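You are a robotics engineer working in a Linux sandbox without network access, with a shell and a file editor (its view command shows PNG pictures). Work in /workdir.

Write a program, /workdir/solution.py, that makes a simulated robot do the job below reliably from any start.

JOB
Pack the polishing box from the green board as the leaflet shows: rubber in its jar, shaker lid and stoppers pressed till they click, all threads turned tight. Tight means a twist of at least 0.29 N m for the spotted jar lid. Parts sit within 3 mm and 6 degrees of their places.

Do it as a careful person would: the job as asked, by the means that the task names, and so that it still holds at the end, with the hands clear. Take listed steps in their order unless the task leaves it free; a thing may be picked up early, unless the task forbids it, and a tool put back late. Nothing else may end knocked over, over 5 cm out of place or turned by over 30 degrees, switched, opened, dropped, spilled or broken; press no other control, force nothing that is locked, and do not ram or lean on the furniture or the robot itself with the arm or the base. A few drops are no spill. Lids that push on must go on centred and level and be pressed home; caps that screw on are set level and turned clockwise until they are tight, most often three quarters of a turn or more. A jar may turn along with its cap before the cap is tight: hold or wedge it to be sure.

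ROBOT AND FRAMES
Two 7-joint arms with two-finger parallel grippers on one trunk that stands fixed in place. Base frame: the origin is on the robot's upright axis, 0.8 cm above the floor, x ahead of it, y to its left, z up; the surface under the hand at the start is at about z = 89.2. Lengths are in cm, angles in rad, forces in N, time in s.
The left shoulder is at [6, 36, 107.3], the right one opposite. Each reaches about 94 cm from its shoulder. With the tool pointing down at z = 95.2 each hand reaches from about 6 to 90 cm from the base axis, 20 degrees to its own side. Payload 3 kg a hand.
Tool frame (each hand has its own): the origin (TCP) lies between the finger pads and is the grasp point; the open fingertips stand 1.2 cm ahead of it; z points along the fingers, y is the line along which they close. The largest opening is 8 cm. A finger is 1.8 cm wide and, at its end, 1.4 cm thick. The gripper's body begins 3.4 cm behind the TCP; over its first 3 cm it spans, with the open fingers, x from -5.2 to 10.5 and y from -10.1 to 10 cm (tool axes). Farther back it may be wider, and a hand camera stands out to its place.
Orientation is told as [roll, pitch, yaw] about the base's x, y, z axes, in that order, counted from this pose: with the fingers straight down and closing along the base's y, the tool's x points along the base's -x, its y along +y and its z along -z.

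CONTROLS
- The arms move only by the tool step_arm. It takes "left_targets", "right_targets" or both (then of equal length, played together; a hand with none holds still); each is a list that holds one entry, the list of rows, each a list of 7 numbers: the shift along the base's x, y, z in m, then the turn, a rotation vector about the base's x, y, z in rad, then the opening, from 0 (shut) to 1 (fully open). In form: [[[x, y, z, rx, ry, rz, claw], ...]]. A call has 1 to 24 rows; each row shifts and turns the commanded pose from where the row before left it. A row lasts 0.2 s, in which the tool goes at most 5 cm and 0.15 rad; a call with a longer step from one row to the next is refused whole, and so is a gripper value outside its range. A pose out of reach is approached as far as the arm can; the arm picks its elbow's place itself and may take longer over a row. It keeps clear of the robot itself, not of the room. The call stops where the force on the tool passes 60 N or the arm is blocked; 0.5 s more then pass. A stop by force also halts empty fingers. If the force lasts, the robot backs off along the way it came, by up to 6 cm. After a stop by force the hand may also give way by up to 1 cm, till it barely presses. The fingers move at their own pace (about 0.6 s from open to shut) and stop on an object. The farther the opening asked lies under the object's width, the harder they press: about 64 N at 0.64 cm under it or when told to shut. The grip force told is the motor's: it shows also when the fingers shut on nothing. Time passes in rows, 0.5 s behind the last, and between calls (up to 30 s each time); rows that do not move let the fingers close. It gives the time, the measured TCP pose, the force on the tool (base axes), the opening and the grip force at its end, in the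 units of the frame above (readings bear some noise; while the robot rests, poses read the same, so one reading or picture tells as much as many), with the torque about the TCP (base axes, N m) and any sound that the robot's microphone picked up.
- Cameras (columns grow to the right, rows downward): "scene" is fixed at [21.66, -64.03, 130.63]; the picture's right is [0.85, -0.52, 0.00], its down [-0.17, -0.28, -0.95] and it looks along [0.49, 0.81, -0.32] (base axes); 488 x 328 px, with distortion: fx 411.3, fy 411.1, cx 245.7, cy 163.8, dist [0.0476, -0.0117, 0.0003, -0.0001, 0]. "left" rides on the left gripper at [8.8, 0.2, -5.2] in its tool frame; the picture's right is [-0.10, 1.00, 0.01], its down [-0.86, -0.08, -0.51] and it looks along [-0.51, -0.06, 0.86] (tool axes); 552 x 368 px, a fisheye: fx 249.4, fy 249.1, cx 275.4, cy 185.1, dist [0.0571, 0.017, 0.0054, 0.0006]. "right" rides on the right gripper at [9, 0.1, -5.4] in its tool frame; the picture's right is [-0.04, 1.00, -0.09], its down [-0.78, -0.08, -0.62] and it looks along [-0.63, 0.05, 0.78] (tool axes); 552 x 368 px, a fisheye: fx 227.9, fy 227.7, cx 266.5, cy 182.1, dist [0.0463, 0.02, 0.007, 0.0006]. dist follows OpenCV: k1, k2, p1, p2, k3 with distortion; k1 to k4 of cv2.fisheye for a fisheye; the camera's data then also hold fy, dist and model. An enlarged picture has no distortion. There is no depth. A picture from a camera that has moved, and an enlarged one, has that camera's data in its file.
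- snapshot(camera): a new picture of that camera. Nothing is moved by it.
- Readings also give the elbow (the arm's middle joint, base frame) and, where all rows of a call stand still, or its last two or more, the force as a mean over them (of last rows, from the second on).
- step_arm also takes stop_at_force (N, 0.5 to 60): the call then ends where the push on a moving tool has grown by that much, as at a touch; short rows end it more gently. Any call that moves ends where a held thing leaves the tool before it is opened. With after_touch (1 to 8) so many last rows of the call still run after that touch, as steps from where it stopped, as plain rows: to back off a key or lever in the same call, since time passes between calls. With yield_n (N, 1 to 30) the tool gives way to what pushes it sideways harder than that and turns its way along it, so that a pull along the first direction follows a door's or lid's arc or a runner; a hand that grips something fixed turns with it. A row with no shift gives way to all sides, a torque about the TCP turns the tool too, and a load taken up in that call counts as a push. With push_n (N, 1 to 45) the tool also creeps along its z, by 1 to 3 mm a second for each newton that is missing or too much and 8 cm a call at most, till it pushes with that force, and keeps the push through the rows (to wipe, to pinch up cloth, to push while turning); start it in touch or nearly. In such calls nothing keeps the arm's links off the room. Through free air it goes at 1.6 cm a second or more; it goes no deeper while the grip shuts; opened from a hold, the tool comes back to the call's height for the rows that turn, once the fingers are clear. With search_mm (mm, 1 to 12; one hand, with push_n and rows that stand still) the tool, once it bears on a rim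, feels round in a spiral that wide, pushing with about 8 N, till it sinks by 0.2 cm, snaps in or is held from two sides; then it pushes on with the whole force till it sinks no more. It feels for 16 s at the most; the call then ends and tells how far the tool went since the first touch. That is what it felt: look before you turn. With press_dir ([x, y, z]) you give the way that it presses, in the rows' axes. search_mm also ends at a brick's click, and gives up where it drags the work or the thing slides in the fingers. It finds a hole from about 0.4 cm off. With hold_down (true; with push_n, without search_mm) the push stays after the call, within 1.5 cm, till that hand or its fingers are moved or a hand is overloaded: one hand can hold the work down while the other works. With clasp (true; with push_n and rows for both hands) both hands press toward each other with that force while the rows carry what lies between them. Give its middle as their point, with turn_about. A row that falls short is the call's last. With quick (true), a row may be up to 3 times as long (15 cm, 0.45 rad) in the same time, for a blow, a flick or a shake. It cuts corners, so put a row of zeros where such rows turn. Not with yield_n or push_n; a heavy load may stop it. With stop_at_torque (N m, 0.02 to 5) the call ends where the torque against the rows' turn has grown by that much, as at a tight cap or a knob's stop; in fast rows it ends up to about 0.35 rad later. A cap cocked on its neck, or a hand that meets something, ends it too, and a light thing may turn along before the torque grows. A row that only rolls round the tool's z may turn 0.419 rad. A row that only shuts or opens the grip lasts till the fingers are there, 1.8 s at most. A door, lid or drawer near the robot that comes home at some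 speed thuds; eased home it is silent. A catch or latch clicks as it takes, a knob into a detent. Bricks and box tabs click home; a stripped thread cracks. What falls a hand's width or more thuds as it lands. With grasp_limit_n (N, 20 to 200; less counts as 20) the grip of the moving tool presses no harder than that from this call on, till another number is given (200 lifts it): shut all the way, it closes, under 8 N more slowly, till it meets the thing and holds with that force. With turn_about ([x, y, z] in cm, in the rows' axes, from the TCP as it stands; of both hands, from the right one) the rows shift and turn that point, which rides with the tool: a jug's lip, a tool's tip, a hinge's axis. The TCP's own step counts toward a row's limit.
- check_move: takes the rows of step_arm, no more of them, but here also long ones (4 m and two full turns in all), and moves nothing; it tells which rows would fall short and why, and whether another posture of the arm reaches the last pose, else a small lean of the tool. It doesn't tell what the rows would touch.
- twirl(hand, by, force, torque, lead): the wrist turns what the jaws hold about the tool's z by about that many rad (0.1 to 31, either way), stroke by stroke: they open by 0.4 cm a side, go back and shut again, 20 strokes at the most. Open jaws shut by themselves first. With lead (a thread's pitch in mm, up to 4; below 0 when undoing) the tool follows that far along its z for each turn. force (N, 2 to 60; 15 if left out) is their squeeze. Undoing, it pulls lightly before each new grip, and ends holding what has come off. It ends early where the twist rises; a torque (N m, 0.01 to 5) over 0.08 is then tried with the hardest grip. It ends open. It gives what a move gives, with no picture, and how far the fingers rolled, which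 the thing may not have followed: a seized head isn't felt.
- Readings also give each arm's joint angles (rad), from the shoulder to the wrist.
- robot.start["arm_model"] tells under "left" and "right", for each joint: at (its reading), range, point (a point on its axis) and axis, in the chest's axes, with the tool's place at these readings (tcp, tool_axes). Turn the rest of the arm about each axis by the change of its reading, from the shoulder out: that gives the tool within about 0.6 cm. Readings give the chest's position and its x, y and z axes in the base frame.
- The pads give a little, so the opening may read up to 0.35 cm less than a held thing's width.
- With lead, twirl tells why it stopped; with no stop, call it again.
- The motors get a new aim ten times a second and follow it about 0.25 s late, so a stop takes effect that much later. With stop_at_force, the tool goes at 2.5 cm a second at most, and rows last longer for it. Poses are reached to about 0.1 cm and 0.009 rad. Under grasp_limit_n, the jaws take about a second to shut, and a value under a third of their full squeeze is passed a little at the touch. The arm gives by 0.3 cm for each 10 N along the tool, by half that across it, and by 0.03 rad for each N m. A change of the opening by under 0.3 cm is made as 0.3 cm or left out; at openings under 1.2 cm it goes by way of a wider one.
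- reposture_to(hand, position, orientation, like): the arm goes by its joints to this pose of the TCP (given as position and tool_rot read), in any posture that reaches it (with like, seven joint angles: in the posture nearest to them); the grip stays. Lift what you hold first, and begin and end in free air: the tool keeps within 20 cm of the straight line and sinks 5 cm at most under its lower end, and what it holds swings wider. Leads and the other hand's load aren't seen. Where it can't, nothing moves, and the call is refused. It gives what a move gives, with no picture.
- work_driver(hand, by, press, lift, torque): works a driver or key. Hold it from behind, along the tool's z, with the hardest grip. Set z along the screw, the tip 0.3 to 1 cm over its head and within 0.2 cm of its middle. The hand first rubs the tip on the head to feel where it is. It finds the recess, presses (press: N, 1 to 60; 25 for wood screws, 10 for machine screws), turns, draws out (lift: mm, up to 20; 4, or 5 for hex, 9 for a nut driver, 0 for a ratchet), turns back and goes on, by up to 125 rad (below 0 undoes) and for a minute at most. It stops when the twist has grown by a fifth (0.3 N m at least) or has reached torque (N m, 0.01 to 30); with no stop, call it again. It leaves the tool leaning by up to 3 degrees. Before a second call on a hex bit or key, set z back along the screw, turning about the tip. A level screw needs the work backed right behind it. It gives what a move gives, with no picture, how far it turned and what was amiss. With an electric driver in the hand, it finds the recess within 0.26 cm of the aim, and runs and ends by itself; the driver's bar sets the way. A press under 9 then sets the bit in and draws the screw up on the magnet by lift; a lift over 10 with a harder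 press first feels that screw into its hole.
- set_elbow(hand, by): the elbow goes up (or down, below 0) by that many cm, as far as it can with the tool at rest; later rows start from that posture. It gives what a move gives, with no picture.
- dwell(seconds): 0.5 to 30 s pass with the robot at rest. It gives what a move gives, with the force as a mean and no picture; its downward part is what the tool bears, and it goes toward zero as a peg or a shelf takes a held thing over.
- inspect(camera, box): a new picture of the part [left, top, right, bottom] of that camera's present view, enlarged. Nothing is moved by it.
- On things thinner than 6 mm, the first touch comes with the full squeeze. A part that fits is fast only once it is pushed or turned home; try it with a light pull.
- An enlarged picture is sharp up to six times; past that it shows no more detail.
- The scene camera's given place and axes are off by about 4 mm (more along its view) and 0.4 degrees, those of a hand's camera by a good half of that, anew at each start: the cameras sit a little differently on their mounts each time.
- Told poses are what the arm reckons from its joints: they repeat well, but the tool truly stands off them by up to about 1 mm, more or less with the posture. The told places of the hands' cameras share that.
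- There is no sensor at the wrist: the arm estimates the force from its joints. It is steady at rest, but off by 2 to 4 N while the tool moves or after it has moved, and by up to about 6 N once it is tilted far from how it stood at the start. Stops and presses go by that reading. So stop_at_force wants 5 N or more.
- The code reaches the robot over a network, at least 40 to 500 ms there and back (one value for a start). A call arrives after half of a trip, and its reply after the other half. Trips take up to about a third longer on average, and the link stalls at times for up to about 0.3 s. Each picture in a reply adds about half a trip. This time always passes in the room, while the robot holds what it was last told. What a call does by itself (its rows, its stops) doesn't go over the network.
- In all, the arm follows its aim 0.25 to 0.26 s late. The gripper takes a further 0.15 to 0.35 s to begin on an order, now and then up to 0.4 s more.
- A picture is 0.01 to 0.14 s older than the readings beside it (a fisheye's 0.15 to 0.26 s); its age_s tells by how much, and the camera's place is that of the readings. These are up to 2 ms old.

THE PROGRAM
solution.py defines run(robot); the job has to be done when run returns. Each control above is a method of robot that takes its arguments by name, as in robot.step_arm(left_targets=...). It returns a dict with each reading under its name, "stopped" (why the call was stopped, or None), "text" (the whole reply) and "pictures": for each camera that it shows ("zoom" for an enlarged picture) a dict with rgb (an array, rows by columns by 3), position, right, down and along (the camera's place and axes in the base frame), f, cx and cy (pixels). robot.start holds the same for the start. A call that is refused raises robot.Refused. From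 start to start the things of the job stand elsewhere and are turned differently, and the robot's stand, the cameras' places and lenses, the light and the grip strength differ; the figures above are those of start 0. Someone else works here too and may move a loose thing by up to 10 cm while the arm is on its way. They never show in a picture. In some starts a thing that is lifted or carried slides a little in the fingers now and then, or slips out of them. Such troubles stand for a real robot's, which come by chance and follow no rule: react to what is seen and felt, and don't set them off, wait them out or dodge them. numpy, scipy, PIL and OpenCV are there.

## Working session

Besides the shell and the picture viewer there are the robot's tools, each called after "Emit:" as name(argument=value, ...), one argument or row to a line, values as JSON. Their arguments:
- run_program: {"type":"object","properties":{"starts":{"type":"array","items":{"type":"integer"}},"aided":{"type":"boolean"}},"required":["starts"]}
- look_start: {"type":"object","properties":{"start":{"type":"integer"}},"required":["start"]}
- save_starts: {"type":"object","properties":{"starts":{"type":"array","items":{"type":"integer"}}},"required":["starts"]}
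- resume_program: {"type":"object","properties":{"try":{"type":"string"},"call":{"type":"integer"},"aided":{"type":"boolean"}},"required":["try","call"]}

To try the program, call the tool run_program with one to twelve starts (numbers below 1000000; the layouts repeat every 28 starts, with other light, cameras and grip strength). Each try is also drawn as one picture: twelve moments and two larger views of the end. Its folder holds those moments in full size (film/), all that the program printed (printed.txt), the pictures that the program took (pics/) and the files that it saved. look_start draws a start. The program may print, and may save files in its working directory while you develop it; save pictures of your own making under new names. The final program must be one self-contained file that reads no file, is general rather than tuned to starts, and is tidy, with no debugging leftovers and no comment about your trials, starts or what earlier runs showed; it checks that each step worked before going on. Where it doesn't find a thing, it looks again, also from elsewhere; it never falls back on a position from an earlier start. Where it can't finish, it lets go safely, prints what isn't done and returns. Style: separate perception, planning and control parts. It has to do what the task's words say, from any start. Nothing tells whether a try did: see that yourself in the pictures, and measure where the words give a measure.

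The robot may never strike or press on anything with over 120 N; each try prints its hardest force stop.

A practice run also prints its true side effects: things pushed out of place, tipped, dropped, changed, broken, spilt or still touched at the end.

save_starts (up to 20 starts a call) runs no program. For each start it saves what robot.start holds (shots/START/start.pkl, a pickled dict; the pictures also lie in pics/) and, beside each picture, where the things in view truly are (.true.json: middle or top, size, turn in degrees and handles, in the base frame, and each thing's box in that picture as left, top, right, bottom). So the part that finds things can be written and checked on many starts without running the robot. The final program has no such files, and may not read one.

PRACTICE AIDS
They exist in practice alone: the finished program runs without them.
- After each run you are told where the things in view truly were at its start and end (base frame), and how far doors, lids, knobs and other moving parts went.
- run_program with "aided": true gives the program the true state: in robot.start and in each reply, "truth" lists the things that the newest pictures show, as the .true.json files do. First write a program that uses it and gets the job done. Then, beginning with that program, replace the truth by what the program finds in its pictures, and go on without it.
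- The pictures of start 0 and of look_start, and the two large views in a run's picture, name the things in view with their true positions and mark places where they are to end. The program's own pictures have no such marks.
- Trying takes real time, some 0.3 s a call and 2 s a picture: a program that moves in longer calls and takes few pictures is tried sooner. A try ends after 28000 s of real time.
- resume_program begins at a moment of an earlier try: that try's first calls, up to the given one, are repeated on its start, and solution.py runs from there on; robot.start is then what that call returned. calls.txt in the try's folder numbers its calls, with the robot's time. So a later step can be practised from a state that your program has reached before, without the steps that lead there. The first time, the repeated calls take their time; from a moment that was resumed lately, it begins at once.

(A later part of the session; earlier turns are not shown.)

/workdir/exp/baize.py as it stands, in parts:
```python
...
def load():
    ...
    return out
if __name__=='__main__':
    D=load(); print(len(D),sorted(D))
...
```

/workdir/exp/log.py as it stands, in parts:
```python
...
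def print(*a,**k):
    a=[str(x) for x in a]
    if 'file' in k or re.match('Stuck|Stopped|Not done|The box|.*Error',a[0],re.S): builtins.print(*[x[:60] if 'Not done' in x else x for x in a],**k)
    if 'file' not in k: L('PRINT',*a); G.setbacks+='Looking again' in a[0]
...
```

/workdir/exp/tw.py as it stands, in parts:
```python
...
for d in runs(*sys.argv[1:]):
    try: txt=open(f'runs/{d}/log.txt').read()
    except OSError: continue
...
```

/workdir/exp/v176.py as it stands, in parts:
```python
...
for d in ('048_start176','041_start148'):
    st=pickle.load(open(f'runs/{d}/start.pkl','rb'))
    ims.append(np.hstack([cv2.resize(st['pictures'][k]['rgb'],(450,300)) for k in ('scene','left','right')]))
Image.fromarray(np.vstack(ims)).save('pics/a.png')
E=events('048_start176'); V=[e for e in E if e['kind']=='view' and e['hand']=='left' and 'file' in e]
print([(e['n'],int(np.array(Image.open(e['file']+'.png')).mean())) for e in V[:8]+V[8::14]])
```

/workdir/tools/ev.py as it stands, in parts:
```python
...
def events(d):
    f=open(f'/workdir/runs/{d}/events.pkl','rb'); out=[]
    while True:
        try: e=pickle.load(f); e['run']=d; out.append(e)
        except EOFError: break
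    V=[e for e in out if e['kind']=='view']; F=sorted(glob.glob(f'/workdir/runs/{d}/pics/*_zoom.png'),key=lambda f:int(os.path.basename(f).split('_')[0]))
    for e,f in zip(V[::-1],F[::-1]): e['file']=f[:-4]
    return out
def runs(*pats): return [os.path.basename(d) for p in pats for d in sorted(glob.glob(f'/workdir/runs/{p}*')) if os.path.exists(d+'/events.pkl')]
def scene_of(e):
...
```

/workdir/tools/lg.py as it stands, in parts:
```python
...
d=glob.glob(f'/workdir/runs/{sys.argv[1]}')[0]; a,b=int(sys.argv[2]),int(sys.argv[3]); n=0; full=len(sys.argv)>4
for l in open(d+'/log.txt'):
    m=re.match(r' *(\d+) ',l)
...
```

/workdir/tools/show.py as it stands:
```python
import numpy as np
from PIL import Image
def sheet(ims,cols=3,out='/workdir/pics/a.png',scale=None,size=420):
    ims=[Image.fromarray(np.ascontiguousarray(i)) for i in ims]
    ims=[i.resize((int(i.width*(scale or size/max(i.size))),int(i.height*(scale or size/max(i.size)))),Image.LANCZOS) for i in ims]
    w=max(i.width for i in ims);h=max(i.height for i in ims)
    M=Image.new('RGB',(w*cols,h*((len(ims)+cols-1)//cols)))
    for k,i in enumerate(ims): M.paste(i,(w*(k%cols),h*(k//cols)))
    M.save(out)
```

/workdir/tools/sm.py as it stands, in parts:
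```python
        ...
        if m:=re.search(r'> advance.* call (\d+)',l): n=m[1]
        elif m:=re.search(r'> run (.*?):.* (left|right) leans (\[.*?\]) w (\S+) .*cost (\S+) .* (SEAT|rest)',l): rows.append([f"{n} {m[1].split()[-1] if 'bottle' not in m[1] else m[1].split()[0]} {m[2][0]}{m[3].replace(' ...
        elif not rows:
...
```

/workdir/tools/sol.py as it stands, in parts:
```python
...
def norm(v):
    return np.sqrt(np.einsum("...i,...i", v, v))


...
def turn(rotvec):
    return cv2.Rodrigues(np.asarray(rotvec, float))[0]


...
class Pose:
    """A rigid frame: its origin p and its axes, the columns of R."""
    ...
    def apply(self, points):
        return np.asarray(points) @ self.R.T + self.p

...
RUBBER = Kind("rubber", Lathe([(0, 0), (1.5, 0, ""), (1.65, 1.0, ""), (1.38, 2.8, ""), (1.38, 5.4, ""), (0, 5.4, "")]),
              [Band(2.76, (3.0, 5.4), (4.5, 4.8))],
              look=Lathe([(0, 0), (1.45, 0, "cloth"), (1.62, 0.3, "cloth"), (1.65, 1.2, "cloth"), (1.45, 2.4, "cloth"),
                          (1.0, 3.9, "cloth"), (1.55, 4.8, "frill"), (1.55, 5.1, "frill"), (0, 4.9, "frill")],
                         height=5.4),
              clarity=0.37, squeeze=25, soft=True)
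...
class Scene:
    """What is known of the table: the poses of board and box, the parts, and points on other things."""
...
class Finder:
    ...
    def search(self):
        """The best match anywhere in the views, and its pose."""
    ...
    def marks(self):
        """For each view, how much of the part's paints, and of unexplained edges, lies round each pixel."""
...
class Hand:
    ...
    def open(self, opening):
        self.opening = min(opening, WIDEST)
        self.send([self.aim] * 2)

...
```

```bash
cd /workdir && cat src/74_handler.py src/76_finish.py; cat exp/log.py
```

```text
class Shifted(Setback):
    """The part lies otherwise than was planned for; the scene already tells how."""


class Handling:
    """One move of one part, as a hand carries it out."""

    def __init__(self, body, scene, move):
        self.body, self.scene, self.move, self.part = body, scene, move, move.part
        self.hand = body.choose(move.reaches[0].hand)
        self.relief = Relief(scene, self.part)
        self.bumped = False

    def is_possible(self):
        """Whether the fingers' ways in and out are free, and the arm agrees that it gets to pick and place."""
        hand, (pick, place) = self.hand, (reach.tool for reach in self.move.reaches[:2])
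        for reach in self.move.reaches[:2]:
            way = [reach.tool.shifted(height * retreat_of(reach.tool)) for height in (0.6, 1.2, 2.0, 3.0)]
            if self.relief.room(hand.model, *stack(way), reach.opening).min() < LEAST_ROOM:
                return False
        up, across, down = self.body.way(hand, pick)
        lift, over, lower = route(hand.model, self.relief, pick, place, self.laden(pick.inverse() * self.part.pose))
        return hand.reaches(up + across, down[-2:] + lift[-1:], over, lower)

    def laden(self, held):
        return np.vstack([self.hand.cloud, held.apply(self.part.kind.shape.skin[::15])])

    def approach(self, more):
        """Hovers over the part, having checked on the way how it lies; gives the tool's pose at the part.

        The jaws open by up to more beyond the planned opening.
        """
        hand, part, reach = self.hand, self.part, self.move.reaches[0]
        planned, back = part.pose, retreat_of(reach.tool)
        height = planned.apply(part.kind.shape.skin)[:, 2].max() + 2.4 - reach.tool.p[2]
        hand.opening = widest_opening(self.relief, reach.tool, reach.opening, more)
        up, across, down = self.body.way(hand, reach.tool.shifted(height * back))
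        views = []
        for poses, radius in ((up + across, 12), (down, 7)):
            hand.go(poses, rest=2)
            views.append(hand.picture(planned.p, radius))
            pose = Finder(self.scene, part, views, True).recheck()
            if pose is None:
                part.mishaps += (reach.tool,)
                raise Setback(f"the {part.kind.name} is not where it was")
        part.pose = Pose(pose.p, part.kind.shape.aligned(pose.R, planned.R))
        centred = part.pose * planned.inverse() * reach.tool
        for share in (0, 0.5, 1) if part.pose.is_near(planned, 0.8, 0.3) else ():
            tool = centred.toward(reach.tool, share)
            way = stack([tool.shifted(rise * back) for rise in steps(0, height, 1)])
            best = widest_opening(self.relief, tool, reach.opening, more)
            opening = best if best < hand.opening - JAW_STEP else hand.opening
            room = min(*self.relief.room(hand.model, *way, opening), hand.model.postures(*way).spare[0])
            if room >= 0 and tool.is_near(centred, 0.13, 0.07):
                if opening < hand.opening:
                    hand.open(opening)
                hand.settle(tool.shifted(height * back), 0.08)
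                return tool
        raise Shifted(f"the {part.kind.name} has shifted")


class Drag(Handling):
    """Slides the part along, with the shut fingertips on its top."""

    def run(self):
        hand, (start, end) = self.hand, (reach.tool for reach in self.move.reaches)
        gap = norm(self.approach(0.0).p - hand.pose.p)
        self.bumped = hand.feel(-(gap + 0.6) * Z, gap) > 0.15
        if self.bumped:
            push = np.clip(hand.force[2] + 8, 5, 14)
            hand.follow([end.shifted(hand.aim.p - start.p)], 0.4, push_n=push, press_dir=[0, 0, -1])
        hand.follow([hand.aim.shifted(Z)], 0.5)
        self.body.rise(hand)


class Carry(Handling):
    """Takes the part, brings it to its seat and lets go; held is its pose in the tool's frame."""

    held = None

    def run(self):
        self.take()
        self.body.heard_click()
        self.part.carries += 1
        try:
            self.bring(self.move.seat, self.move.reaches[1].tool)
        except Setback:
            self.part.mishaps += (self.move.reaches[1].tool,)
            if self.holds():
                self.set_aside()
            raise

    def holds(self):
        return self.hand.opening == 0 and -0.6 < self.hand.width - self.move.grasp.width < 0.35

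    def check_hold(self):
        if not self.holds():
            raise Setback(f"the {self.part.kind.name} slipped out")

    def take(self):
        hand, part = self.hand, self.part
        tool = self.approach(2.4)
        shift = tool.p - hand.pose.p
        if hand.feel(shift, 1.1, norm(shift)) < 0.3:
            self.held = squared(part.kind.shape, hand.pose.inverse() * part.pose, self.move.grasp)
            hand.grip(part.kind.squeeze)
        if not self.holds():
            part.mishaps += (tool,)
            self.release()
            raise Setback(f"the {part.kind.name} was missed")

    def regard(self, target, radius):
        """Measures how the part lies between the pads, in a picture that also shows the target."""
        self.check_hold()
        view = self.hand.picture(target, radius)
        self.held = Finder(self.scene, self.part, [view], True).in_hand(self.held, self.bumped)
        return view

    def haul(self, poses, stride=2.5):
        try:
            self.hand.go(poses, stride, 2)
        finally:
            self.part.pose = self.hand.pose * self.held
            self.check_hold()

    def tool_for(self, pose, like):
        """The tool pose, turned about as like is, that puts the held part at this pose."""
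        return Pose(pose.p, self.part.kind.shape.aligned(pose.R, like.R @ self.held.R)) * self.held.inverse()

    def bring(self, seat, place):
        """Lifts the part, carries it over the seat, lowers it in and lets go."""
        hand, above = self.hand, (seat.depth + 0.9) * Z
        self.haul(route(hand.model, self.relief, hand.aim, place, self.laden(self.held))[0], 1.0)
        hover = self.tool_for(seat.pose, place).shifted(above + 1.5 * Z)
        _, across, down = route(hand.model, self.relief, hand.aim, hover, self.laden(self.held))
        self.haul(across + down)
        for search_mm in (3, 5, 6, 4):
            place = self.aim(seat, above)
            if self.lower(seat, place, search_mm):
                self.part.pose = Pose(seat.pose.p, place.R @ self.held.R) if seat.step is None else seat.pose
                return self.release()
            self.bumped = True
            self.haul([hand.aim.shifted((place.p[2] - hand.pose.p[2] + 0.5) * Z + above)], 0.5)
        raise Setback(f"the {self.part.kind.name} did not go into its place")

    def aim(self, seat, above):
        """Brings the part to hover over the seat, as one picture shows both; gives the tool's pose at the seat."""
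        hand = self.hand
        for _ in range(4):
            view = self.regard(self.part.pose.p - 0.4 * self.part.kind.shape.height * Z, 8)
            place = self.tool_for(sighted_place(self.scene, seat, view), hand.pose)
            room = self.relief.room(hand.model, *stack([place.shifted(above)]), hand.width)[0]
            if room < -0.2 or not place.is_near(hand.pose, np.inf, 0.35):
                raise Setback(f"the {self.part.kind.name} has turned in the fingers")
            steady = place.shifted(above).is_near(hand.pose, 0.2, 0.04)
            hand.settle(place.shifted(above))
            self.part.pose = hand.pose * self.held
            if steady:
                break
        return place

    def lower(self, seat, place, search_mm):
        """Lowers the part by feel, searching round where it catches; tells whether it bears at the right depth."""
        hand = self.hand
        if self.part.kind.soft and seat.step:
            stop = self.relief.finger_sinkage(*stack([place]), hand.width + 2 * GAP, 0.25)[0, 0] + 0.15
            return hand.feel((place.p[2] + np.clip(stop, 0, seat.short) - hand.pose.p[2]) * Z, 0.9) < 1
        left, highest = hand.pose.p[2] - place.p[2], seat.short + (min((seat.depth - seat.short) / 2, 0.6) or 0.6)
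        leeway, give = 0.5 if seat.step and seat.step.host else 1.5, 0.0
        if hand.feel(-(left + leeway + 0.3) * Z, left - seat.depth, left - seat.short, left + 0.4) < 0.15:
            return False
        for _ in range(2 if seat.depth else 0):
            caught = hand.pose.p[2]
            if caught - place.p[2] > highest:
                self.bumped, give = True, 0.15
                hand.push(12, search_mm=search_mm)
            if caught - hand.pose.p[2] < 0.2:
                break
        off = hand.pose.p - place.p
        return hand.clicked or (-leeway < off[2] < highest - give and norm(off[:2]) < leeway)

    def release(self):
        hand = self.hand
        if hand.opening == 0:
            hand.open(widest_opening(self.relief, hand.pose, min(hand.width + 2 * GAP, WIDEST), 1.4))
        hand.follow([hand.aim.shifted(2 * retreat_of(hand.aim))], 0.7)
        self.body.rise(hand)

    def set_aside(self):
        """Puts the held part down wherever that can be done, or else back where it was."""
        hand = self.hand
        planner = Planner(self.scene, {hand.name: hand.model}, self.part, [Grasp(self.held.inverse(), hand.width, 0)])
        pick = self.move.reaches[0].tool
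        try:
            self.bring(*planner.unloading(hand.name) or (Seat(pick * self.held, short=1.0), pick))
        finally:
            if self.holds():
                hand.feel(-CRUISE * Z)
                self.release()


TIGHT, DEAD_STOP, PRESS, PAD_FRICTION = 0.29, 0.8, 45.0, 0.65
RUN_DOWN, NOTCH, ROCK, MOST_TILT, SLIP = 4.9, 0.04, 0.025, 0.32, 0.8


class Closer:
    """Presses or screws home a part that has been set on its host."""

    def __init__(self, body, scene, part):
        self.body, self.scene, self.part = body, scene, part

    def approach(self, plans, opening):
        """Hovers over the first of the plans, each a hand and its poses, that the arm can carry out."""
        for name, poses in sorted(plans, key=lambda plan: self.body.hands[plan[0]].is_parked):
            hand = self.body.choose(name)
            hand.opening = opening
            legs = self.body.way(hand, poses[0].shifted(1.6 * Z))
            if hand.reaches(*legs, poses):
                hand.go(sum(legs, []), rest=1)
                hand.settle(poses[0].shifted(1.6 * Z), 0.08)
                return hand, poses
        raise Setback(f"no hand gets at the {self.part.kind.name}")

    def press(self):
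        """Presses with the shut fingers till the part has clicked."""
        hand, _ = self.approach(presses(self.scene, self.body.arms, self.part), 0.0)
        if not 0.2 < hand.feel(-2.4 * Z, 1.1, 1.6) < 1.25:
            raise Setback(f"the {self.part.kind.name} is not on its place")
        clicked = False
        for force in (25, PRESS, PRESS, *[None] * 6):
            if clicked or norm(hand.force) > 52:
                break
            if force:
                hand.push(force)
            else:
                hand.send([hand.aim.shifted(-0.12 * Z)] * 2)
            clicked = self.body.heard_click()
        hand.follow([hand.aim.shifted(3 * Z)], 0.7)
        if not clicked:
            raise Setback(f"the {self.part.kind.name} did not click")

    def screw(self):
        """Runs the lid down its thread, then tightens it till the twist is high enough."""
        turned = 0.0
        while turned < RUN_DOWN:
            hand, room = self.take_lid()
            while turned < RUN_DOWN and room >= 2 * STROKE:
                self.twist(hand, 2 * STROKE, 5, push_n=18, press_dir=[0, 0, -1])
                turned, room = turned + 2 * STROKE, room - 2 * STROKE
            self.leave_lid(hand)
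        twists = itertools.chain([0.0], map(self.tighten, (25, 16, 30, 20)))
        tight = any(twist > 2 * TIGHT or min(last, twist) > 1.6 * TIGHT for last, twist in itertools.pairwise(twists))
        self.square_jar()
        if not tight:
            raise Setback(f"the {self.part.kind.name} did not get tight")

    def square_jar(self):
        """Stands a jar that may still be wedged upright in its pocket, by one more grip on its lid."""
        self.leave_lid(self.take_lid()[0])

    def tighten(self, push):
        """Wedges the jar in its pocket and turns the lid on, notch by notch; gives the most twist felt.

        The wedging adds drag of its own, so a twist short of a dead stop has to last for some notches.
        """
        hand, room = self.take_lid()
        idle, lowest, twists = hand.twist, hand.pose.p[2] - SLIP, [0.0]
        self.wedge(hand, -min(push, PAD_FRICTION * hand.reading("grip_force")) * Z, lowest)
        while len(twists) <= min(room / NOTCH, 22) and hand.pose.p[2] > lowest:
            twists.append(self.twist(hand, NOTCH, 2) - idle)
            if twists[-1] > DEAD_STOP or sum(twist > 2 * TIGHT for twist in twists) > 7:
                break
        held = hand.pose.p[2] > lowest
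        drift = self.leave_lid(hand) - idle
        return max(twists) - drift / 2 if held else 0.0

    def wedge(self, hand, force, lowest):
        """Tilts the jar under this force till it binds in its pocket: along the jaws, toward the middle of the box."""
        way = turn(-4 * NOTCH * Z) @ hand.pose.R[:, 1]
        axis, moments = np.cross(Z, way) * np.sign(way @ (self.scene.box.p - hand.pose.p)), []
        hand.bear(force, lowest)
        while len(moments) < MOST_TILT / ROCK and hand.pose.p[2] > lowest:
            self.rock(hand, ROCK * axis)
            hand.bear(force, lowest)
            moments.append(-hand.reading("moment") @ axis)
            if len(moments) > 4 and moments[-1] > np.median(moments) + 0.55:
                return

    @staticmethod
    def rock(hand, rotvec):
        """Tilts the jar by its lid, about its foot."""
        hand.send([hand.aim.turned(turn(rotvec), hand.aim.p - 0.8 * JAR.shape.height * Z)] * 2)

    def take_lid(self):
        """Grips the lid with all force; gives the hand and how far it can turn."""
        width = 2 * self.part.kind.shape.radius
        hand, poses = self.approach(strokes(self.scene, self.body.arms, self.part, width + 1.8), width + 1.8)
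        stopped = hand.feel(poses[0].p - hand.pose.p, 1.6) > 0.3
        if not stopped:
            hand.grip(200)
        if stopped or abs(hand.width - width) > 0.4:
            hand.open(width + 1.8)
            raise Setback(f"the {self.part.kind.name} is not on its place")
        return hand, STROKE * (len(poses) - 1)

    @staticmethod
    def twist(hand, angle, rows, **options):
        """Turns clockwise in so many rows; gives the twist at the end."""
        hand.send([hand.aim.turned(turn(row / rows * angle * hand.pose.axis)) for row in range(1, rows + 1)], **options)
        return hand.twist

    def leave_lid(self, hand):
        """Rights the jar, eases off and lets go; gives the twist that the hand reads without a load.

        The lid may have slipped between the pads, so the jar is upright when the hand is back over its pocket.
        """
        lowest, lean = hand.pose.p[2] - SLIP, lean_and_spin(hand.pose.R)[0]
        for _ in range(int(norm(lean) / (2 * ROCK))):
            if (hand.pose.p - self.part.pose.p) @ np.cross(unit(lean), Z) < 0.35:
                break
            self.rock(hand, -2 * ROCK * unit(lean))
            hand.bear(-18 * Z, lowest)
        hand.bear(-TOUCH * Z, lowest)
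        hand.open(2 * self.part.kind.shape.radius + 1.8)
        idle = hand.twist
        hand.follow([hand.aim.shifted(2.5 * Z)], 0.7)
        return idle
# ---- dev harness ----
import pickle,time,traceback,builtins,base64,zlib
cv2.setNumThreads(1)
TN={'stone polish bottle':'polish bottle','stone spirit bottle':'spirit bottle','stone oil bottle':'oil bottle','small rubber jar':'jar','small polishing rubber':'rubber','pumice shaker':'shaker','short polish brush':'brush','small cork block':'cork block','cork stopper':'stopper'}
class G: log=None; n=0; t=0; truth={}; packer=None; ev=None; depth=0; texts=set(); fresh=[]
def L(*a): print(' '*G.depth+' '.join(str(x) for x in a),file=G.log)
def r2(v,d=2): return [round(float(x),d)+0 for x in v]
def note_truth(T):
    out=[]; G.fresh=T
    for t in T:
        name=TN.get(t['name'],t['name']); c=np.array(t['centre'])
        if name=='stopper':
            old=[k for k in G.truth if k.startswith('stopper')]
            near=[k for k in old if norm(np.array(G.truth[k]['centre'])-c)<1.2]
            gone=[k for k in old if all(norm(np.array(G.truth[k]['centre'])-u['centre'])>=1.2 for u in T if u['name']==t['name'])]
            name=near[0] if near else f'stopper{len(old)}' if len(old)<3 else min(gone or old,key=lambda k:(-G.truth[k].get('moved',0) if G.truth[k].get('moved',0)>G.n-8 else 0,norm(np.array(G.truth[k]['centre'])-c)))
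        o=G.truth.get(name); t=dict(t); G.truth[name]=t
        t['ref']=o['ref'] if o else (c,t.get('tilt',0)); t['moved']=o['moved'] if o else 0
        if norm(t['ref'][0]-c)>.15 or abs(t['ref'][1]-t.get('tilt',0))>2:
            t['ref']=(c,t.get('tilt',0)); t['moved']=G.n; out.append(f"{name}@{t['centre']} y{t.get('yaw')} t{t.get('tilt',0)}")
    return out
def sw(r,h,least=22):
    a=G.packer.body.arms[h]; T=Pose(r[h+'_position'],Rotation.from_euler('xyz',r[h+'_tool_rot']).as_matrix()@DOWN); w=a.postures(*stack([T])).wrist[0]-a.shoulder
    el=np.array(r[h+'_elbow'])-a.shoulder; u=unit(w); el-=u*(el@u); up=unit(Z-u*u[2]); s=np.degrees(np.arctan2(el@np.cross(up,u),el@up))
    return [f"SW{s:.0f} ez{r[h+'_elbow'][2]:.0f} q{r2(r[h+'_joint angles'],1)}"]*int(abs(s)>=least)
class Proxy:
    def __init__(s,r): s.r=r; s.start=r.start; s.Refused=r.Refused
    def __getattr__(s,k):
        def f(**a):
            try: r=getattr(s.r,k)(**a)
            except s.r.Refused as e: G.n+=1; L(G.n,k,'REFUSED',e); raise
            G.n+=1; G.t=r.get('t',G.t); mv=note_truth(r.get('truth') or [])
            if k=='step_arm':
                h='left' if 'left_targets' in a else 'right'; o={x:v for x,v in a.items() if 'targets' not in x and x!='press_dir'}
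                extra=[l for l in r['text'].split('\n') if not re.match(r'(t:|left_|right_|chest|left joints|right joints|hardest press|stops so far)',l)]
                L(f"{G.n} {G.t:.0f}s {h[0]}{len(a[h+'_targets'][0])}",r[h+'_position'],r2(r[h+'_tool_rot']),'F',r2(r[h+'_ft_force'],0),'Mz',r[h+'_moment'][2],'w',r[h+'_grip_width'],o or '','|'.join(extra)[:230],*mv,*sw(r,h))
            elif k in ('set_elbow','reposture_to'): L(G.n,k,r[a['hand']+'_position'],*sw(r,a['hand'],0),*mv,r['stopped'] or '')
            elif k=='check_move':
                if 'every row is in reach' not in r['text']: L(G.n,'check',r['text'][:200].replace('\n','|'))
            else: L(G.n,k,*mv)
            return r
        return f
pp=lambda P:None if P is None else (P.p,P.R)
def state():
    k=G.packer; s=k.scene
    return dict(n=G.n,box=pp(s.box),board=pp(s.board),leaflet=pp(s.leaflet),parts=[(pp(p.pose),bool(p.packed)) for p in s.parts],done=[STEPS.index(x) for x in s.done],
      hands={n:(pp(h.aim),h.opening,pp(h.lens_offset)) for n,h in k.body.hands.items()},truth=dict(G.truth),gains={n:h.gains for n,h in k.body.hands.items()})
def event(kind,**a): pickle.dump(dict(kind=kind,**state(),**a),G.ev); G.ev.flush()
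def err(part,pose=None):
    pose=pose or part.pose
    if pose is None: return f'{part.kind.name}: none'
    T=[t for n,t in G.truth.items() if n.rstrip('012')==part.kind.name]; s=f'{part.kind.name}: {r2(pose.p)} tilt {np.degrees(angle_between(pose.axis,Z)):.0f}'
    if T: t=min(T,key=lambda t:norm(pose.p-t['centre'])); s+=f" err {r2(pose.p-t['centre'])} true tilt {t.get('tilt',0)}"
    return s
def hook(cls,name,before=None,after=None):
    f=getattr(cls,name) if cls else globals()[name]
    def g(*a,**k):
        if before: L('>',name,before(*a,**k))
        G.depth+=1; G.stack.append(name)
        try: r=f(*a,**k)
        except Setback as e: L('!',name,e); raise
        finally: G.depth-=1; G.stack.pop()
        if after: L('<',name,after(r,*a,**k))
        return r
    setattr(cls,name,g) if cls else globals().__setitem__(name,g)
MAXSET=7; G.setbacks=0; G.stack=[]; G.carry=None
lean=lambda P:int(np.degrees(angle_between(P.axis,-Z))+.5)*(1 if P.R[2,0]>=0 else -1)
def _adv(k,p):
    if G.setbacks>=MAXSET: raise Setback('dev limit')
    event('advance',clutter=k.scene.clutter.astype(np.float32),readings={x:v for x,v in k.body.hands['left'].readings.items() if x!='pictures'}); return f'=========== {[s.name for s in p]} call {G.n} t {G.t:.0f} cpu {time.process_time():.0f}'
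def _run(c):
    G.carry=c; m=c.move; return f'{err(c.part)} {c.hand.name} leans {[lean(r.tool) for r in m.reaches]} w {m.grasp.width if m.grasp else "DRAG"} at {m.grasp and r2(m.grasp.tool.p)} cost {m.cost:.1f} to {r2(m.seat.pose.p)} {"SEAT" if m.seat.step else "rest"}'
def _pic(v,h,*a):
    c=G.carry; event('view',hand=h.name,tool=pp(v.tool),opening=v.opening,scale=v.scale,stack=list(G.stack),part=c and c.scene.parts.index(c.part),held=c and pp(getattr(c,"held",None)),step=c and c.move.seat.step and STEPS.index(c.move.seat.step))
_p=Hand.picture
def _picture(h,*a): v=_p(h,*a); _pic(v,h); return v
Hand.picture=_picture
hook(Packer,'advance',_adv)
hook(Carry,'run',_run,lambda r,c:err(c.part))
hook(Drag,'run',_run,lambda r,c:err(c.part))
hook(Carry,'take',None,lambda r,c:err(c.part))
hook(Carry,'regard',None,lambda v,c,*a:err(c.part,c.hand.pose*c.held)+f' match {Finder(c.scene,c.part,[v],True).match(v.tool*c.held):.2f}')
hook(Carry,'lower',lambda c,s,p,*_:r2(p.p),lambda r,c,s,p,*_:f'{r} left {c.hand.pose.p[2]-p.p[2]:.2f}')
hook(Carry,'set_aside',lambda c:'')
hook(None,'sighted_place',None,lambda r,sc,s,v:r2(r.p-s.pose.p))
hook(Lookout,'locate',lambda l,p:err(p),lambda r,l,p:err(p))
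hook(Lookout,'follow_box',None,lambda r,l:f"{r2(l.scene.box.p)} true {G.truth.get('fitted polishing box',{}).get('centre')} board {r2(l.scene.board.apply(.2*Y))} true {G.truth.get('baize work board',{}).get('centre')}")
hook(Closer,'tighten',None,lambda r,c,*w:f"{r and round(r,2)} [{w[0]}] rel {G.truth and (G.truth['spotted jar lid']['yaw']-G.truth['jar']['yaw'])%360}")
hook(Closer,'take_lid',None,lambda r,c:f"grip {r[0].reading('grip_force')}")
hook(Lookout,'review',lambda l:'')
hook(Lookout,'confirm',None,lambda r,l,p,*a:err(p))
hook(Finder,'shows_down',None,lambda r,f,s,*_:f'{r} '+(f.kind.name+' ')*('review' in G.stack)+str(r2([f.match(f.fit(f.part.pose.shifted(z*Z),(.1,.1,.1,.02,.02,.02))) for z in (0,s)])))
hook(Lookout,'survey',None,lambda r,l,*a:'\n'.join([f"box {r2(l.scene.box.p)} {np.degrees(heading_of(l.scene.box.R[:,0])):.1f} true {[(t['centre'],t['yaw']) for n,t in G.truth.items() if 'box' in n]} clutter {len(l.scene.clutter)}"]+[err(p) for p in l.scene.parts]))
for n in ('press','screw'): hook(Closer,n,lambda c:err(c.part),lambda r,c:f'{r} '+err(c.part))
def print(*a,**k):
    a=[str(x) for x in a]
    if 'file' in k or re.match('Stuck|Stopped|Not done|The box|.*Error',a[0],re.S): builtins.print(*[x[:60] if 'Not done' in x else x for x in a],**k)
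    if 'file' not in k: L('PRINT',*a); G.setbacks+='Looking again' in a[0]
_i=Packer.__init__
def _init(k,robot):
    _i(k,robot); G.packer=k
    if RESUME:
        S=RESUME; P=lambda x:x and Pose(*x); s=k.scene; s.board=P(S.get('board',S['box'])); s.box,s.leaflet,s.clutter=P(S['box']),P(S['leaflet']),S['clutter'].astype(float); G.n=S['n']; G.truth=S['truth']
        for p,(a,b) in zip(s.parts,S['parts']): p.pose=P(a); p.packed=min((x for x in STEPS if x.kind is p.kind),key=lambda x:norm((s.box*x.place).p-p.pose.p)) if b else None
        for n,h in k.body.hands.items(): a,h.opening,o=S['hands'][n]; h.aim,h.lens_offset=P(a),P(o); h.readings.update(S['readings']); h.gains=S.get('gains',{}).get(n,h.gains)
        k.lookout.survey=lambda *a:None
        if S.get('count'):
            adv=k.advance; left=[S['count']]
            def limited(p):
                if not left[0]: raise Setback('enough')
                left[0]-=1; return adv(p)
            k.advance=limited
Packer.__init__=_init
RESUME=None
_main=run
def run(robot):
    G.log=open('log.txt','w',buffering=1); G.ev=open('events.pkl','wb'); p=Proxy(robot)
    if RESUME: p.start=RESUME['start']
    else: note_truth(robot.start.get('truth') or [])
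    pickle.dump(dict(p.start),open('start.pkl','wb'))
    try: _main(p)
    except Exception: L(traceback.format_exc()); print(traceback.format_exc()[-200:])
    L('END',G.n,G.t,'cpu',time.process_time()); event('end')
_t=Closer.twist
def _tw(h,a,r,**o):
    v=_t(h,a,r,**o)
    if r==2: G.tw.append(round(float(v),2))
    return v
Closer.twist=staticmethod(_tw); G.tw=[]
_ti=Closer.tighten
def _tig(s,*w):
    G.tw=[]; r=_ti(s,*w); L('BOX',G.tw); return r
Closer.tighten=_tig
hook(Closer,'wedge',None,lambda r,c,h,*a:f"BOX {lean(h.pose)} {r2(h.reading('moment'))} {r2(h.force,0)} {r2(h.pose.p)}")
```

```bash
cd /workdir && cat > exp/rub.py <<'EOF'
from ev import *
import re
def parse(d):
    cur={}; marks={}; phase=None; hist=[]
    for line in open(f'runs/{d}/log.txt'):
        m=re.search(r"advance =+ \['([^']+)'",line)
        if m:
            if phase and 'rubber' in cur and 'jar' in cur: marks[phase]=dict(cur)
            phase=m[1]
        for n,c,y,t in re.findall(r"(?<![a-z] )(?:(?<=\s)|^)(jar|rubber|fitted polishing box)@(\[[^\]]+\]) y(\S+) t(\S+)",line.replace('inspect ','I ')):
            cur[n]=(np.array(eval(c)),eval(y),float(t))
        if phase=='rubber' and '< lower' in line: marks['held']=dict(cur)
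        if phase=='spotted jar lid' and '> screw' in line: marks.setdefault('lidset',dict(cur))
        if phase=='spotted jar lid' and '< wedge' in line: marks.setdefault('wedged',dict(cur))
        if phase=='rubber' and '> run rubber' in line: marks['lean']=re.search(r'leans (\[.*?\])',line)[1]
    marks['end']=dict(cur)
    return marks
if __name__=='__main__':
    R=[]
    for d in [os.path.basename(x) for p in sys.argv[1:] for x in sorted(glob.glob(f'runs/{p}*')) if os.path.exists(x+'/log.txt')]:
        m=parse(d)
        if not all(k in m for k in ('held','rubber','spotted jar lid')): continue
        def off(k,ref='jar'):
            s=m[k]
            if ref=='jar': return (s['rubber'][0]-s['jar'][0])[:2]
            b=s['fitted polishing box']; return (s['rubber'][0]-Pose(b[0],turn(np.radians(b[1])*Z)).apply([-7.2,-3.8,0]))[:2]
        own=lambda k:(turn(-np.radians(m[k]['rubber'][1])*Z)[:2,:2]@off(k))
        R.append([norm(off('held')),norm(off('rubber')),norm(off('end')),norm(off('end','box')),*own('held'),*own('rubber'),*own('end')])
        print(d,m['lean'].ljust(10),'held',off('held'),'t',m['held']['rubber'][2],'dz %.1f'%(m['held']['rubber'][0][2]-m['rubber']['rubber'][0][2]),'dropped',off('rubber'),'t',m['rubber']['rubber'][2],'end',off('end'),'| %.1f %.1f %.1f %.1f'%tuple(10*np.array(R[-1][:4])))
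    R=np.array(R); print(len(R),'mean',R.mean(0),'std',R.std(0),'>3mm',(R[:,:4]>.305).sum(0))
EOF
./py exp/rub.py 04 05 06 | tail -70
```

```text
Traceback (most recent call last):
  File "/workdir/exp/rub.py", line 28, in <module>
    R.append([norm(off('held')),norm(off('rubber')),norm(off('end')),norm(off('end','box')),*own('held'),*own('rubber'),*own('end')])
                                                                          ~~~^^^^^^^^^^^^^
  File "/workdir/exp/rub.py", line 26, in off
    b=s['fitted polishing box']; return (s['rubber'][0]-Pose(b[0],turn(np.radians(b[1])*Z)).apply([-7.2,-3.8,0]))[:2]
      ~^^^^^^^^^^^^^^^^^^^^^^^^
KeyError: 'fitted polishing box'
```

```bash
cd /workdir && python - <<'EOF'
s=open('exp/rub.py').read()
s=s.replace("    for line in open(","    st=pickle.load(open(f'runs/{d}/start.pkl','rb'))\n    for t in st.get('truth') or []:\n        if t['name']=='fitted polishing box': cur[t['name']]=(np.array(t['centre']),t['yaw'],0)\n    if not cur: return {}\n    for line in open(")
s=s.replace('(?<![a-z] )','(?<!polishing )')
open('exp/rub.py','w').write(s)
EOF
./py exp/rub.py 03 04 05 06 | tail -75
```

```text
037_start96 [0, 0]     held [0.2 0.2] t 2.0 dz 2.6 dropped [0.1 0.2] t 0.0 end [ 0.2 -0.1] | 2.8 2.2 2.2 1.6
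037_start98 [30, -60]  held [0.  0.1] t 1.0 dz 3.0 dropped [-0.1 -0.1] t 0.0 end [0.1 0.3] | 1.0 1.4 3.2 3.7
038_start117 [0, 0]     held [-0.4  0. ] t 2.0 dz 2.6 dropped [-0.1 -0.2] t 0.0 end [-0.2 -0.1] | 4.0 2.2 2.2 2.4
038_start118 [-8, -8]   held [ 0.  -0.3] t 1.0 dz 2.8 dropped [-0.3 -0.2] t 0.0 end [-0.2 -0.1] | 3.0 3.6 2.2 3.8
038_start119 [0, 0]     held [-0.1  0. ] t 2.0 dz 2.6 dropped [-0.2 -0.1] t 0.0 end [0.1 0.4] | 1.0 2.2 4.1 4.5
038_start120 [-15, -15] held [-0.1 -0.3] t 0.0 dz 2.8 dropped [ 0.  -0.3] t 0.0 end [-0.2  0. ] | 3.2 3.0 2.0 1.0
038_start121 [7, 8]     held [-0.1 -0.2] t 2.0 dz 2.7 dropped [ 0.1 -0.4] t 3.0 end [-0.1 -0.3] | 2.2 4.1 3.2 3.1
038_start122 [0, 0]     held [0.3 0.1] t 1.0 dz 2.5 dropped [ 0.3 -0.2] t 0.0 end [ 0.2 -0.2] | 3.2 3.6 2.8 2.3
038_start123 [0, 0]     held [0.1 0. ] t 0.0 dz 2.5 dropped [0. 0.] t 0.0 end [-0.1  0.2] | 1.0 0.0 2.2 1.3
038_start124 [-8, -8]   held [ 0.2 -0.2] t 2.0 dz 2.8 dropped [ 0.1 -0.1] t 0.0 end [-0.1 -0.2] | 2.8 1.4 2.2 3.0
038_start125 [-8, -8]   held [0.1 0.2] t 1.0 dz 2.7 dropped [0.1 0.1] t 0.0 end [0.1 0. ] | 2.2 1.4 1.0 0.3
038_start126 [-8, -8]   held [ 0.2 -0.1] t 4.0 dz 2.7 dropped [0.3 0.1] t 0.0 end [0.2 0. ] | 2.2 3.2 2.0 1.7
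038_start127 [12, 15]   held [ 0.1 -0.2] t 3.0 dz 2.8 dropped [0.2 0.2] t 0.0 end [0.3 0. ] | 2.2 2.8 3.0 1.7
040_start128 [7, 8]     held [ 0.  -0.2] t 1.0 dz 2.7 dropped [ 0.2 -0.1] t 0.0 end [ 0.1 -0.3] | 2.0 2.2 3.2 0.5
040_start129 [0, 0]     held [0.5 0. ] t 2.0 dz 2.7 dropped [ 0.4 -0.1] t 2.0 end [ 0.  -0.3] | 5.0 4.1 3.0 5.3
040_start130 [0, 0]     held [-0.1  0. ] t 0.0 dz 2.7 dropped [-0.1 -0.2] t 0.0 end [-0.1  0.1] | 1.0 2.2 1.4 1.9
040_start131 [0, 0]     held [-0.1  0.1] t 1.0 dz 2.7 dropped [-0.2  0. ] t 0.0 end [0.2 0. ] | 1.4 2.0 2.0 1.6
040_start132 [0, 0]     held [ 0.2 -0.2] t 0.0 dz 2.6 dropped [ 0.2 -0.2] t 0.0 end [0. 0.] | 2.8 2.8 0.0 1.1
040_start134 [7, 8]     held [0.1 0.1] t 1.0 dz 2.7 dropped [ 0.3 -0.1] t 0.0 end [0.2 0. ] | 1.4 3.2 2.0 3.4
040_start135 [-8, -8]   held [ 0.  -0.4] t 10.0 dz 2.8 dropped [ 0.  -0.1] t 0.0 end [0.1 0.1] | 4.0 1.0 1.4 3.1
040_start136 [0, 0]     held [ 0.  -0.3] t 1.0 dz 2.5 dropped [ 0.1 -0.4] t 6.0 end [-0.2 -0.3] | 3.0 4.1 3.6 4.1
040_start137 [0, 0]     held [-0.2  0.1] t 1.0 dz 2.5 dropped [-0.2  0.1] t 0.0 end [0.1 0. ] | 2.2 2.2 1.0 0.8
040_start138 [-8, -8]   held [-0.1 -0.1] t 1.0 dz 2.8 dropped [-0.1  0. ] t 0.0 end [ 0.2 -0.1] | 1.4 1.0 2.2 3.2
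040_start139 [7, 8]     held [-0.1  0. ] t 0.0 dz 2.6 dropped [0. 0.] t 0.0 end [0.2 0. ] | 1.0 0.0 2.0 2.7
041_start140 [0, 0]     held [-0.2 -0.4] t 0.0 dz 2.5 dropped [ 0.  -0.3] t 0.0 end [-0.1  0. ] | 4.5 3.0 1.0 1.5
041_start141 [0, 0]     held [0.1 0.2] t 1.0 dz 2.5 dropped [0.  0.2] t 0.0 end [ 0.2 -0.1] | 2.2 2.0 2.2 2.7
041_start142 [0, 0]     held [-0.1  0. ] t 5.0 dz 2.6 dropped [-0.3 -0.1] t 3.0 end [-0.3  0.1] | 1.0 3.2 3.2 2.1
041_start143 [0, 0]     held [0. 0.] t 0.0 dz 2.6 dropped [-0.2 -0.3] t 0.0 end [-0.2  0. ] | 0.0 3.6 2.0 2.9
041_start144 [45, -45]  held [-0.2  0. ] t 7.0 dz 2.9 dropped [-0.2  0. ] t 0.0 end [0.  0.2] | 2.0 2.0 2.0 0.6
041_start145 [0, 0]     held [-0.4 -0.1] t 0.0 dz 2.5 dropped [-0.3  0. ] t 0.0 end [0. 0.] | 4.1 3.0 0.0 2.1
041_start146 [0, 0]     held [0.3 0. ] t 0.0 dz 2.5 dropped [ 0.2 -0.1] t 0.0 end [ 0.  -0.2] | 3.0 2.2 2.0 1.7
041_start147 [0, 0]     held [-0.1  0. ] t 2.0 dz 2.6 dropped [-0.2 -0.2] t 0.0 end [-0.3  0. ] | 1.0 2.8 3.0 2.6
041_start148 [33, -53]  held [0.1 0.1] t 4.0 dz 2.8 dropped [0.2 0.2] t 2.0 end [0.1 0.2] | 1.4 2.8 2.2 2.6
041_start149 [7, 8]     held [0.2 0. ] t 4.0 dz 2.8 dropped [ 0.3 -0.1] t 0.0 end [0. 0.] | 2.0 3.2 0.0 1.0
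041_start150 [0, 0]     held [ 0.1 -0.1] t 0.0 dz 2.5 dropped [ 0.  -0.1] t 0.0 end [ 0.2 -0.1] | 1.4 1.0 2.2 3.1
041_start151 [0, 0]     held [-0.1  0. ] t 0.0 dz 2.5 dropped [-0.2 -0.1] t 0.0 end [0.1 0.1] | 1.0 2.2 1.4 0.9
043_start155 [30, -60]  held [0.3 0.2] t 3.0 dz 2.6 dropped [0.3 0.4] t 6.0 end [0.2 0. ] | 3.6 5.0 2.0 1.0
043_start156 [7, 8]     held [-0.1 -0.1] t 1.0 dz 2.7 dropped [-0.2 -0.2] t 2.0 end [-0.3 -0.1] | 1.4 2.8 3.2 2.2
043_start159 [0, 0]     held [-0.1  0.1] t 0.0 dz 2.4 dropped [-0.1  0.1] t 0.0 end [0.  0.1] | 1.4 1.4 1.0 2.6
043_start163 [-8, -8]   held [-0.1 -0.3] t 0.0 dz 2.7 dropped [-0.2 -0.3] t 4.0 end [-0.1  0. ] | 3.2 3.6 1.0 1.0
045_start144 [45, -45]  held [-0.1  0.2] t 1.0 dz 2.9 dropped [-0.2 -0.1] t 0.0 end [0.  0.1] | 2.2 2.2 1.0 1.2
045_start146 [-8, -8]   held [ 0.4 -0.5] t 0.0 dz 2.6 dropped [ 0.3 -0.3] t 2.0 end [-0.1 -0.3] | 6.4 4.2 3.2 4.7
045_start156 [7, 8]     held [-0.1 -0.2] t 2.0 dz 2.6 dropped [-0.2 -0.2] t 2.0 end [-0.2 -0.1] | 2.2 2.8 2.2 3.0
045_start163 [-8, -8]   held [-0.1 -0.4] t 1.0 dz 2.6 dropped [-0.1 -0.4] t 5.0 end [-0.2 -0.1] | 4.1 4.1 2.2 2.8
045_start164 [0, 0]     held [ 0.  -0.3] t 0.0 dz 2.6 dropped [ 0.1 -0.1] t 0.0 end [0.  0.1] | 3.0 1.4 1.0 1.2
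045_start165 [0, 0]     held [-0.2  0.1] t 1.0 dz 2.6 dropped [-0.2  0.1] t 0.0 end [0. 0.] | 2.2 2.2 0.0 0.2
045_start166 [-8, -8]   held [ 0.1 -0.1] t 2.0 dz 2.8 dropped [ 0.2 -0.2] t 0.0 end [ 0.  -0.1] | 1.4 2.8 1.0 1.2
045_start167 [7, 8]     held [-0.2  0.1] t 1.0 dz 2.7 dropped [-0.2  0.1] t 0.0 end [0.1 0.3] | 2.2 2.2 3.2 4.1
046_start167 [7, 7]     held [-0.2  0. ] t 1.0 dz 2.7 dropped [-0.2  0.1] t 0.0 end [0.  0.2] | 2.0 2.2 2.0 2.1
046_start168 [0, 0]     held [-0.2 -0.3] t 1.0 dz 2.5 dropped [ 0.  -0.1] t 0.0 end [0.  0.1] | 3.6 1.0 1.0 2.8
046_start169 [0, 0]     held [0.1 0.2] t 1.0 dz 2.6 dropped [0.1 0.2] t 0.0 end [0.2 0.1] | 2.2 2.2 2.2 2.3
046_start170 [0, 0]     held [0. 0.] t 2.0 dz 2.5 dropped [-0.2 -0.1] t 0.0 end [0. 0.] | 0.0 2.2 0.0 0.5
046_start171 [0, 0]     held [0.  0.1] t 0.0 dz 2.6 dropped [-0.1 -0.2] t 0.0 end [-0.2 -0.1] | 1.0 2.2 2.2 2.7
046_start173 [0, 0]     held [-0.3 -0.1] t 1.0 dz 2.6 dropped [-0.1 -0.1] t 0.0 end [-0.1  0. ] | 3.2 1.4 1.0 1.9
046_start174 [-8, -8]   held [-0.1  0.1] t 1.0 dz 2.8 dropped [0. 0.] t 0.0 end [0. 0.] | 1.4 0.0 0.0 1.4
048_start106 [22, -68]  held [ 0.2 -0.1] t 6.0 dz 2.7 dropped [0.  0.2] t 2.0 end [-0.1  0. ] | 2.2 2.0 1.0 1.7
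048_start156 [7, 8]     held [ 0.1 -0.2] t 1.0 dz 2.7 dropped [ 0.2 -0.2] t 0.0 end [-0.2 -0.2] | 2.2 2.8 2.8 4.3
048_start166 [-8, -8]   held [0.1 0. ] t 2.0 dz 2.8 dropped [0.1 0. ] t 0.0 end [ 0.  -0.2] | 1.0 1.0 2.0 1.4
048_start169 [0, 0]     held [0.  0.2] t 1.0 dz 2.5 dropped [0.  0.2] t 0.0 end [0.1 0.1] | 2.0 2.0 1.4 2.5
048_start170 [0, 0]     held [0.1 0.1] t 1.0 dz 2.6 dropped [0.  0.1] t 0.0 end [0.  0.2] | 1.4 1.0 2.0 1.0
048_start174 [0, 0]     held [ 0.1 -0.2] t 1.0 dz 2.6 dropped [ 0.1 -0.2] t 0.0 end [ 0.  -0.2] | 2.2 2.2 2.0 2.6
048_start175 [0, 0]     held [-0.1  0. ] t 2.0 dz 2.6 dropped [-0.3  0. ] t 0.0 end [0.1 0.2] | 1.0 3.0 2.2 2.4
048_start177 [7, 8]     held [ 0.1 -0.1] t 1.0 dz 2.7 dropped [0.3 0.1] t 0.0 end [ 0.1 -0.3] | 1.4 3.2 3.2 2.4
048_start99 [7, 8]     held [0.2 0. ] t 3.0 dz 2.5 dropped [0.  0.3] t 0.0 end [0.2 0. ] | 2.0 3.0 2.0 3.7
060_start106 [0, 0]     held [ 0.1 -0.2] t 1.0 dz 2.7 dropped [ 0.2 -0.1] t 0.0 end [-0.2  0. ] | 2.2 2.2 2.0 1.6
060_start120 [-15, -15] held [-0.1 -0.1] t 0.0 dz 2.8 dropped [ 0.1 -0.2] t 0.0 end [ 0.  -0.1] | 1.4 2.2 1.0 1.1
060_start170 [0, 0]     held [0. 0.] t 1.0 dz 2.7 dropped [-0.2 -0.1] t 0.0 end [-0.2  0. ] | 0.0 2.2 2.0 2.1
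060_start190 [0, 0]     held [ 0.1 -0.1] t 2.0 dz 2.7 dropped [ 0.2 -0.1] t 0.0 end [-0.1 -0.2] | 1.4 2.2 2.2 4.0
060_start199 [0, 0]     held [0. 0.] t 1.0 dz 2.7 dropped [-0.1 -0.2] t 1.0 end [-0.2  0.1] | 0.0 2.2 2.2 1.5
060_start99 [7, 7]     held [0.2 0.1] t 2.0 dz 2.8 dropped [0.3 0. ] t 0.0 end [0.1 0.1] | 2.2 3.0 1.4 0.8
061_start106 [0, 0]     held [0.1 0. ] t 1.0 dz 2.6 dropped [0.3 0.1] t 0.0 end [ 0.  -0.2] | 1.0 3.2 2.0 2.3
061_start199 [0, 0]     held [0.1 0. ] t 0.0 dz 2.5 dropped [0.1 0. ] t 2.0 end [-0.1  0. ] | 1.0 1.0 1.0 2.0
064_start202 [0, 0]     held [ 0.2 -0.1] t 1.0 dz 2.6 dropped [0.2 0. ] t 0.0 end [-0.1 -0.1] | 2.2 2.0 1.4 2.2
064_start510 [0, 0]     held [ 0.2 -0.1] t 1.0 dz 2.5 dropped [ 0.1 -0.3] t 0.0 end [-0.1 -0.2] | 2.2 3.2 2.2 2.2
95 mean [ 0.21  0.24  0.2   0.22  0.03  0.17 -0.02  0.19  0.03  0.14] std [0.12 0.1  0.09 0.11 0.12 0.13 0.15 0.1  0.13 0.1 ] >3mm [18 26 15 18]
```

```bash
cd /workdir && cat > exp/rub2.py <<'EOF'
from ev import *
def marks(d):
    E=events(d); m={}; iR=[p.kind for p in Scene().parts].index(RUBBER)
    adv=[e for e in E if e['kind']=='advance']
    for e in E:
        if 1 in e['done'] and 2 not in e['done'] and e['kind']=='view' and 'regard' in e['stack']: m['dropped']=e['truth']
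        if e['kind']=='view' and 'regard' in e['stack'] and e['part']==iR: m['hover']=e['truth']; m['ev']=e
        if e['kind']=='view' and 'approach' in e['stack'] and e['part']==iR: m.setdefault('first',e)
    if len(E[-1]['done'])>3: m['end']=E[-1]['truth']
    return m
if __name__=='__main__':
    R=[]
    for d in runs(*sys.argv[1:]):
        try: m=marks(d)
        except Exception as x: continue
        if not all(k in m and 'rubber' in m[k] for k in ('dropped','hover','end')): continue
        c=lambda T,n:np.array(T[n]['centre'])
        place=lambda T:Pose(c(T,'fitted polishing box'),turn(np.radians(T['fitted polishing box']['yaw'])*Z)).apply([-7.2,-3.8,0])
        own=lambda T,ref:(turn(-np.radians(T['rubber']['yaw'])*Z)@(c(T,'rubber')-ref))[:2]
        f=m['first']
        R.append([*own(f['truth'],f['parts'][10][0][0]),*own(m['dropped'],c(m['dropped'],'jar')),*own(m['end'],c(m['end'],'jar')),*own(m['end'],place(m['end'])),m['dropped']['rubber']['tilt'],m['end']['rubber']['tilt']])
    R=np.array(R); print(len(R)); print(R.mean(0)); print(R.std(0))
    for k,n in enumerate(('seen on table','dropped-jar','end-jar','end-place')):
        a=R[:,2*k:2*k+2]; print(n,'raw',np.percentile(norm(a),[50,80,90,95,100]),(norm(a)>.3).mean(),'debiased',np.percentile(norm(a-a.mean(0)),[50,80,90,95,100]),(norm(a-a.mean(0))>.3).mean())
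    print(np.sort(R[:,-1])[-15:])
    import matplotlib; matplotlib.use('Agg'); import matplotlib.pyplot as plt
EOF
./py exp/rub2.py 03 04 05 06 2>&1 | grep -v -i "matplotlib\|Traceback\|File"; python - <<'EOF'
import json,glob
for s in (0,1,2,3,202):
    for j in glob.glob(f'/workdir/shots/{s}/pics/000_scene.true.json'):
        d=json.load(open(j)); print(s,list(d),[t for t in d['things'] if t['name'] in ('small polishing rubber','small rubber jar')])
EOF
ls start0 start0/pics; ls runs/064_start202/pics | wc -l
```

```text
    f=m['first']
      ~^^^^^^^^^
KeyError: 'first'
0 ['time_s', 'things'] [{'name': 'small rubber jar', 'centre': [68.9, 51.0, 92.6], 'size': [5.8, 5.8, 6.8], 'yaw': -79.0, 'tilt': 0, 'foot_top_z': [89.2, 96.0], 'box': [175, 141, 194, 165]}, {'name': 'small polishing rubber', 'centre': [77.0, 48.2, 92.0], 'size': [3.6, 3.9, 5.5], 'yaw': -172.0, 'tilt': 0, 'foot_top_z': [89.2, 94.7], 'box': [205, 144, 217, 160]}]
1 ['time_s', 'things'] [{'name': 'small rubber jar', 'centre': [76.5, 12.2, 93.6], 'size': [5.8, 5.8, 6.8], 'yaw': -164.0, 'tilt': 0, 'foot_top_z': [90.2, 97.0], 'box': [133, 184, 164, 222]}, {'name': 'small polishing rubber', 'centre': [72.3, 33.1, 91.8], 'size': [3.6, 3.9, 5.5], 'yaw': -25.0, 'tilt': 0, 'foot_top_z': [89.0, 94.5], 'box': [142, 262, 166, 300]}]
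2 ['time_s', 'things'] [{'name': 'small rubber jar', 'centre': [68.0, 34.5, 92.8], 'size': [5.8, 5.8, 6.8], 'yaw': -18.0, 'tilt': 0, 'foot_top_z': [89.4, 96.2], 'box': [81, 243, 126, 301]}, {'name': 'small polishing rubber', 'centre': [63.6, 23.0, 93.4], 'size': [3.6, 3.9, 5.5], 'yaw': 85.0, 'tilt': 0, 'foot_top_z': [90.6, 96.1], 'box': [159, 221, 183, 256]}]
3 ['time_s', 'things'] [{'name': 'small rubber jar', 'centre': [72.6, 16.2, 95.3], 'size': [5.8, 5.8, 6.8], 'yaw': 136.0, 'tilt': 0, 'foot_top_z': [91.9, 98.7], 'box': [207, 161, 224, 178]}, {'name': 'small polishing rubber', 'centre': [76.8, 29.3, 93.5], 'size': [3.6, 3.9, 5.5], 'yaw': 159.0, 'tilt': 0, 'foot_top_z': [90.7, 96.2], 'box': [197, 157, 207, 173]}]
202 ['time_s', 'things'] [{'name': 'small rubber jar', 'centre': [88.5, 23.1, 95.0], 'size': [5.8, 5.8, 6.8], 'yaw': -93.0, 'tilt': 0, 'foot_top_z': [91.6, 98.4], 'box': [120, 181, 150, 217]}, {'name': 'small polishing rubber', 'centre': [76.2, 25.3, 94.3], 'size': [3.6, 3.9, 5.5], 'yaw': -169.0, 'tilt': 0, 'foot_top_z': [91.6, 97.1], 'box': [164, 200, 183, 231]}]
start0:
pics

start0/pics:
000_left.json
000_left.png
000_right.json
000_right.png
000_scene.json
000_scene.png
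270
```

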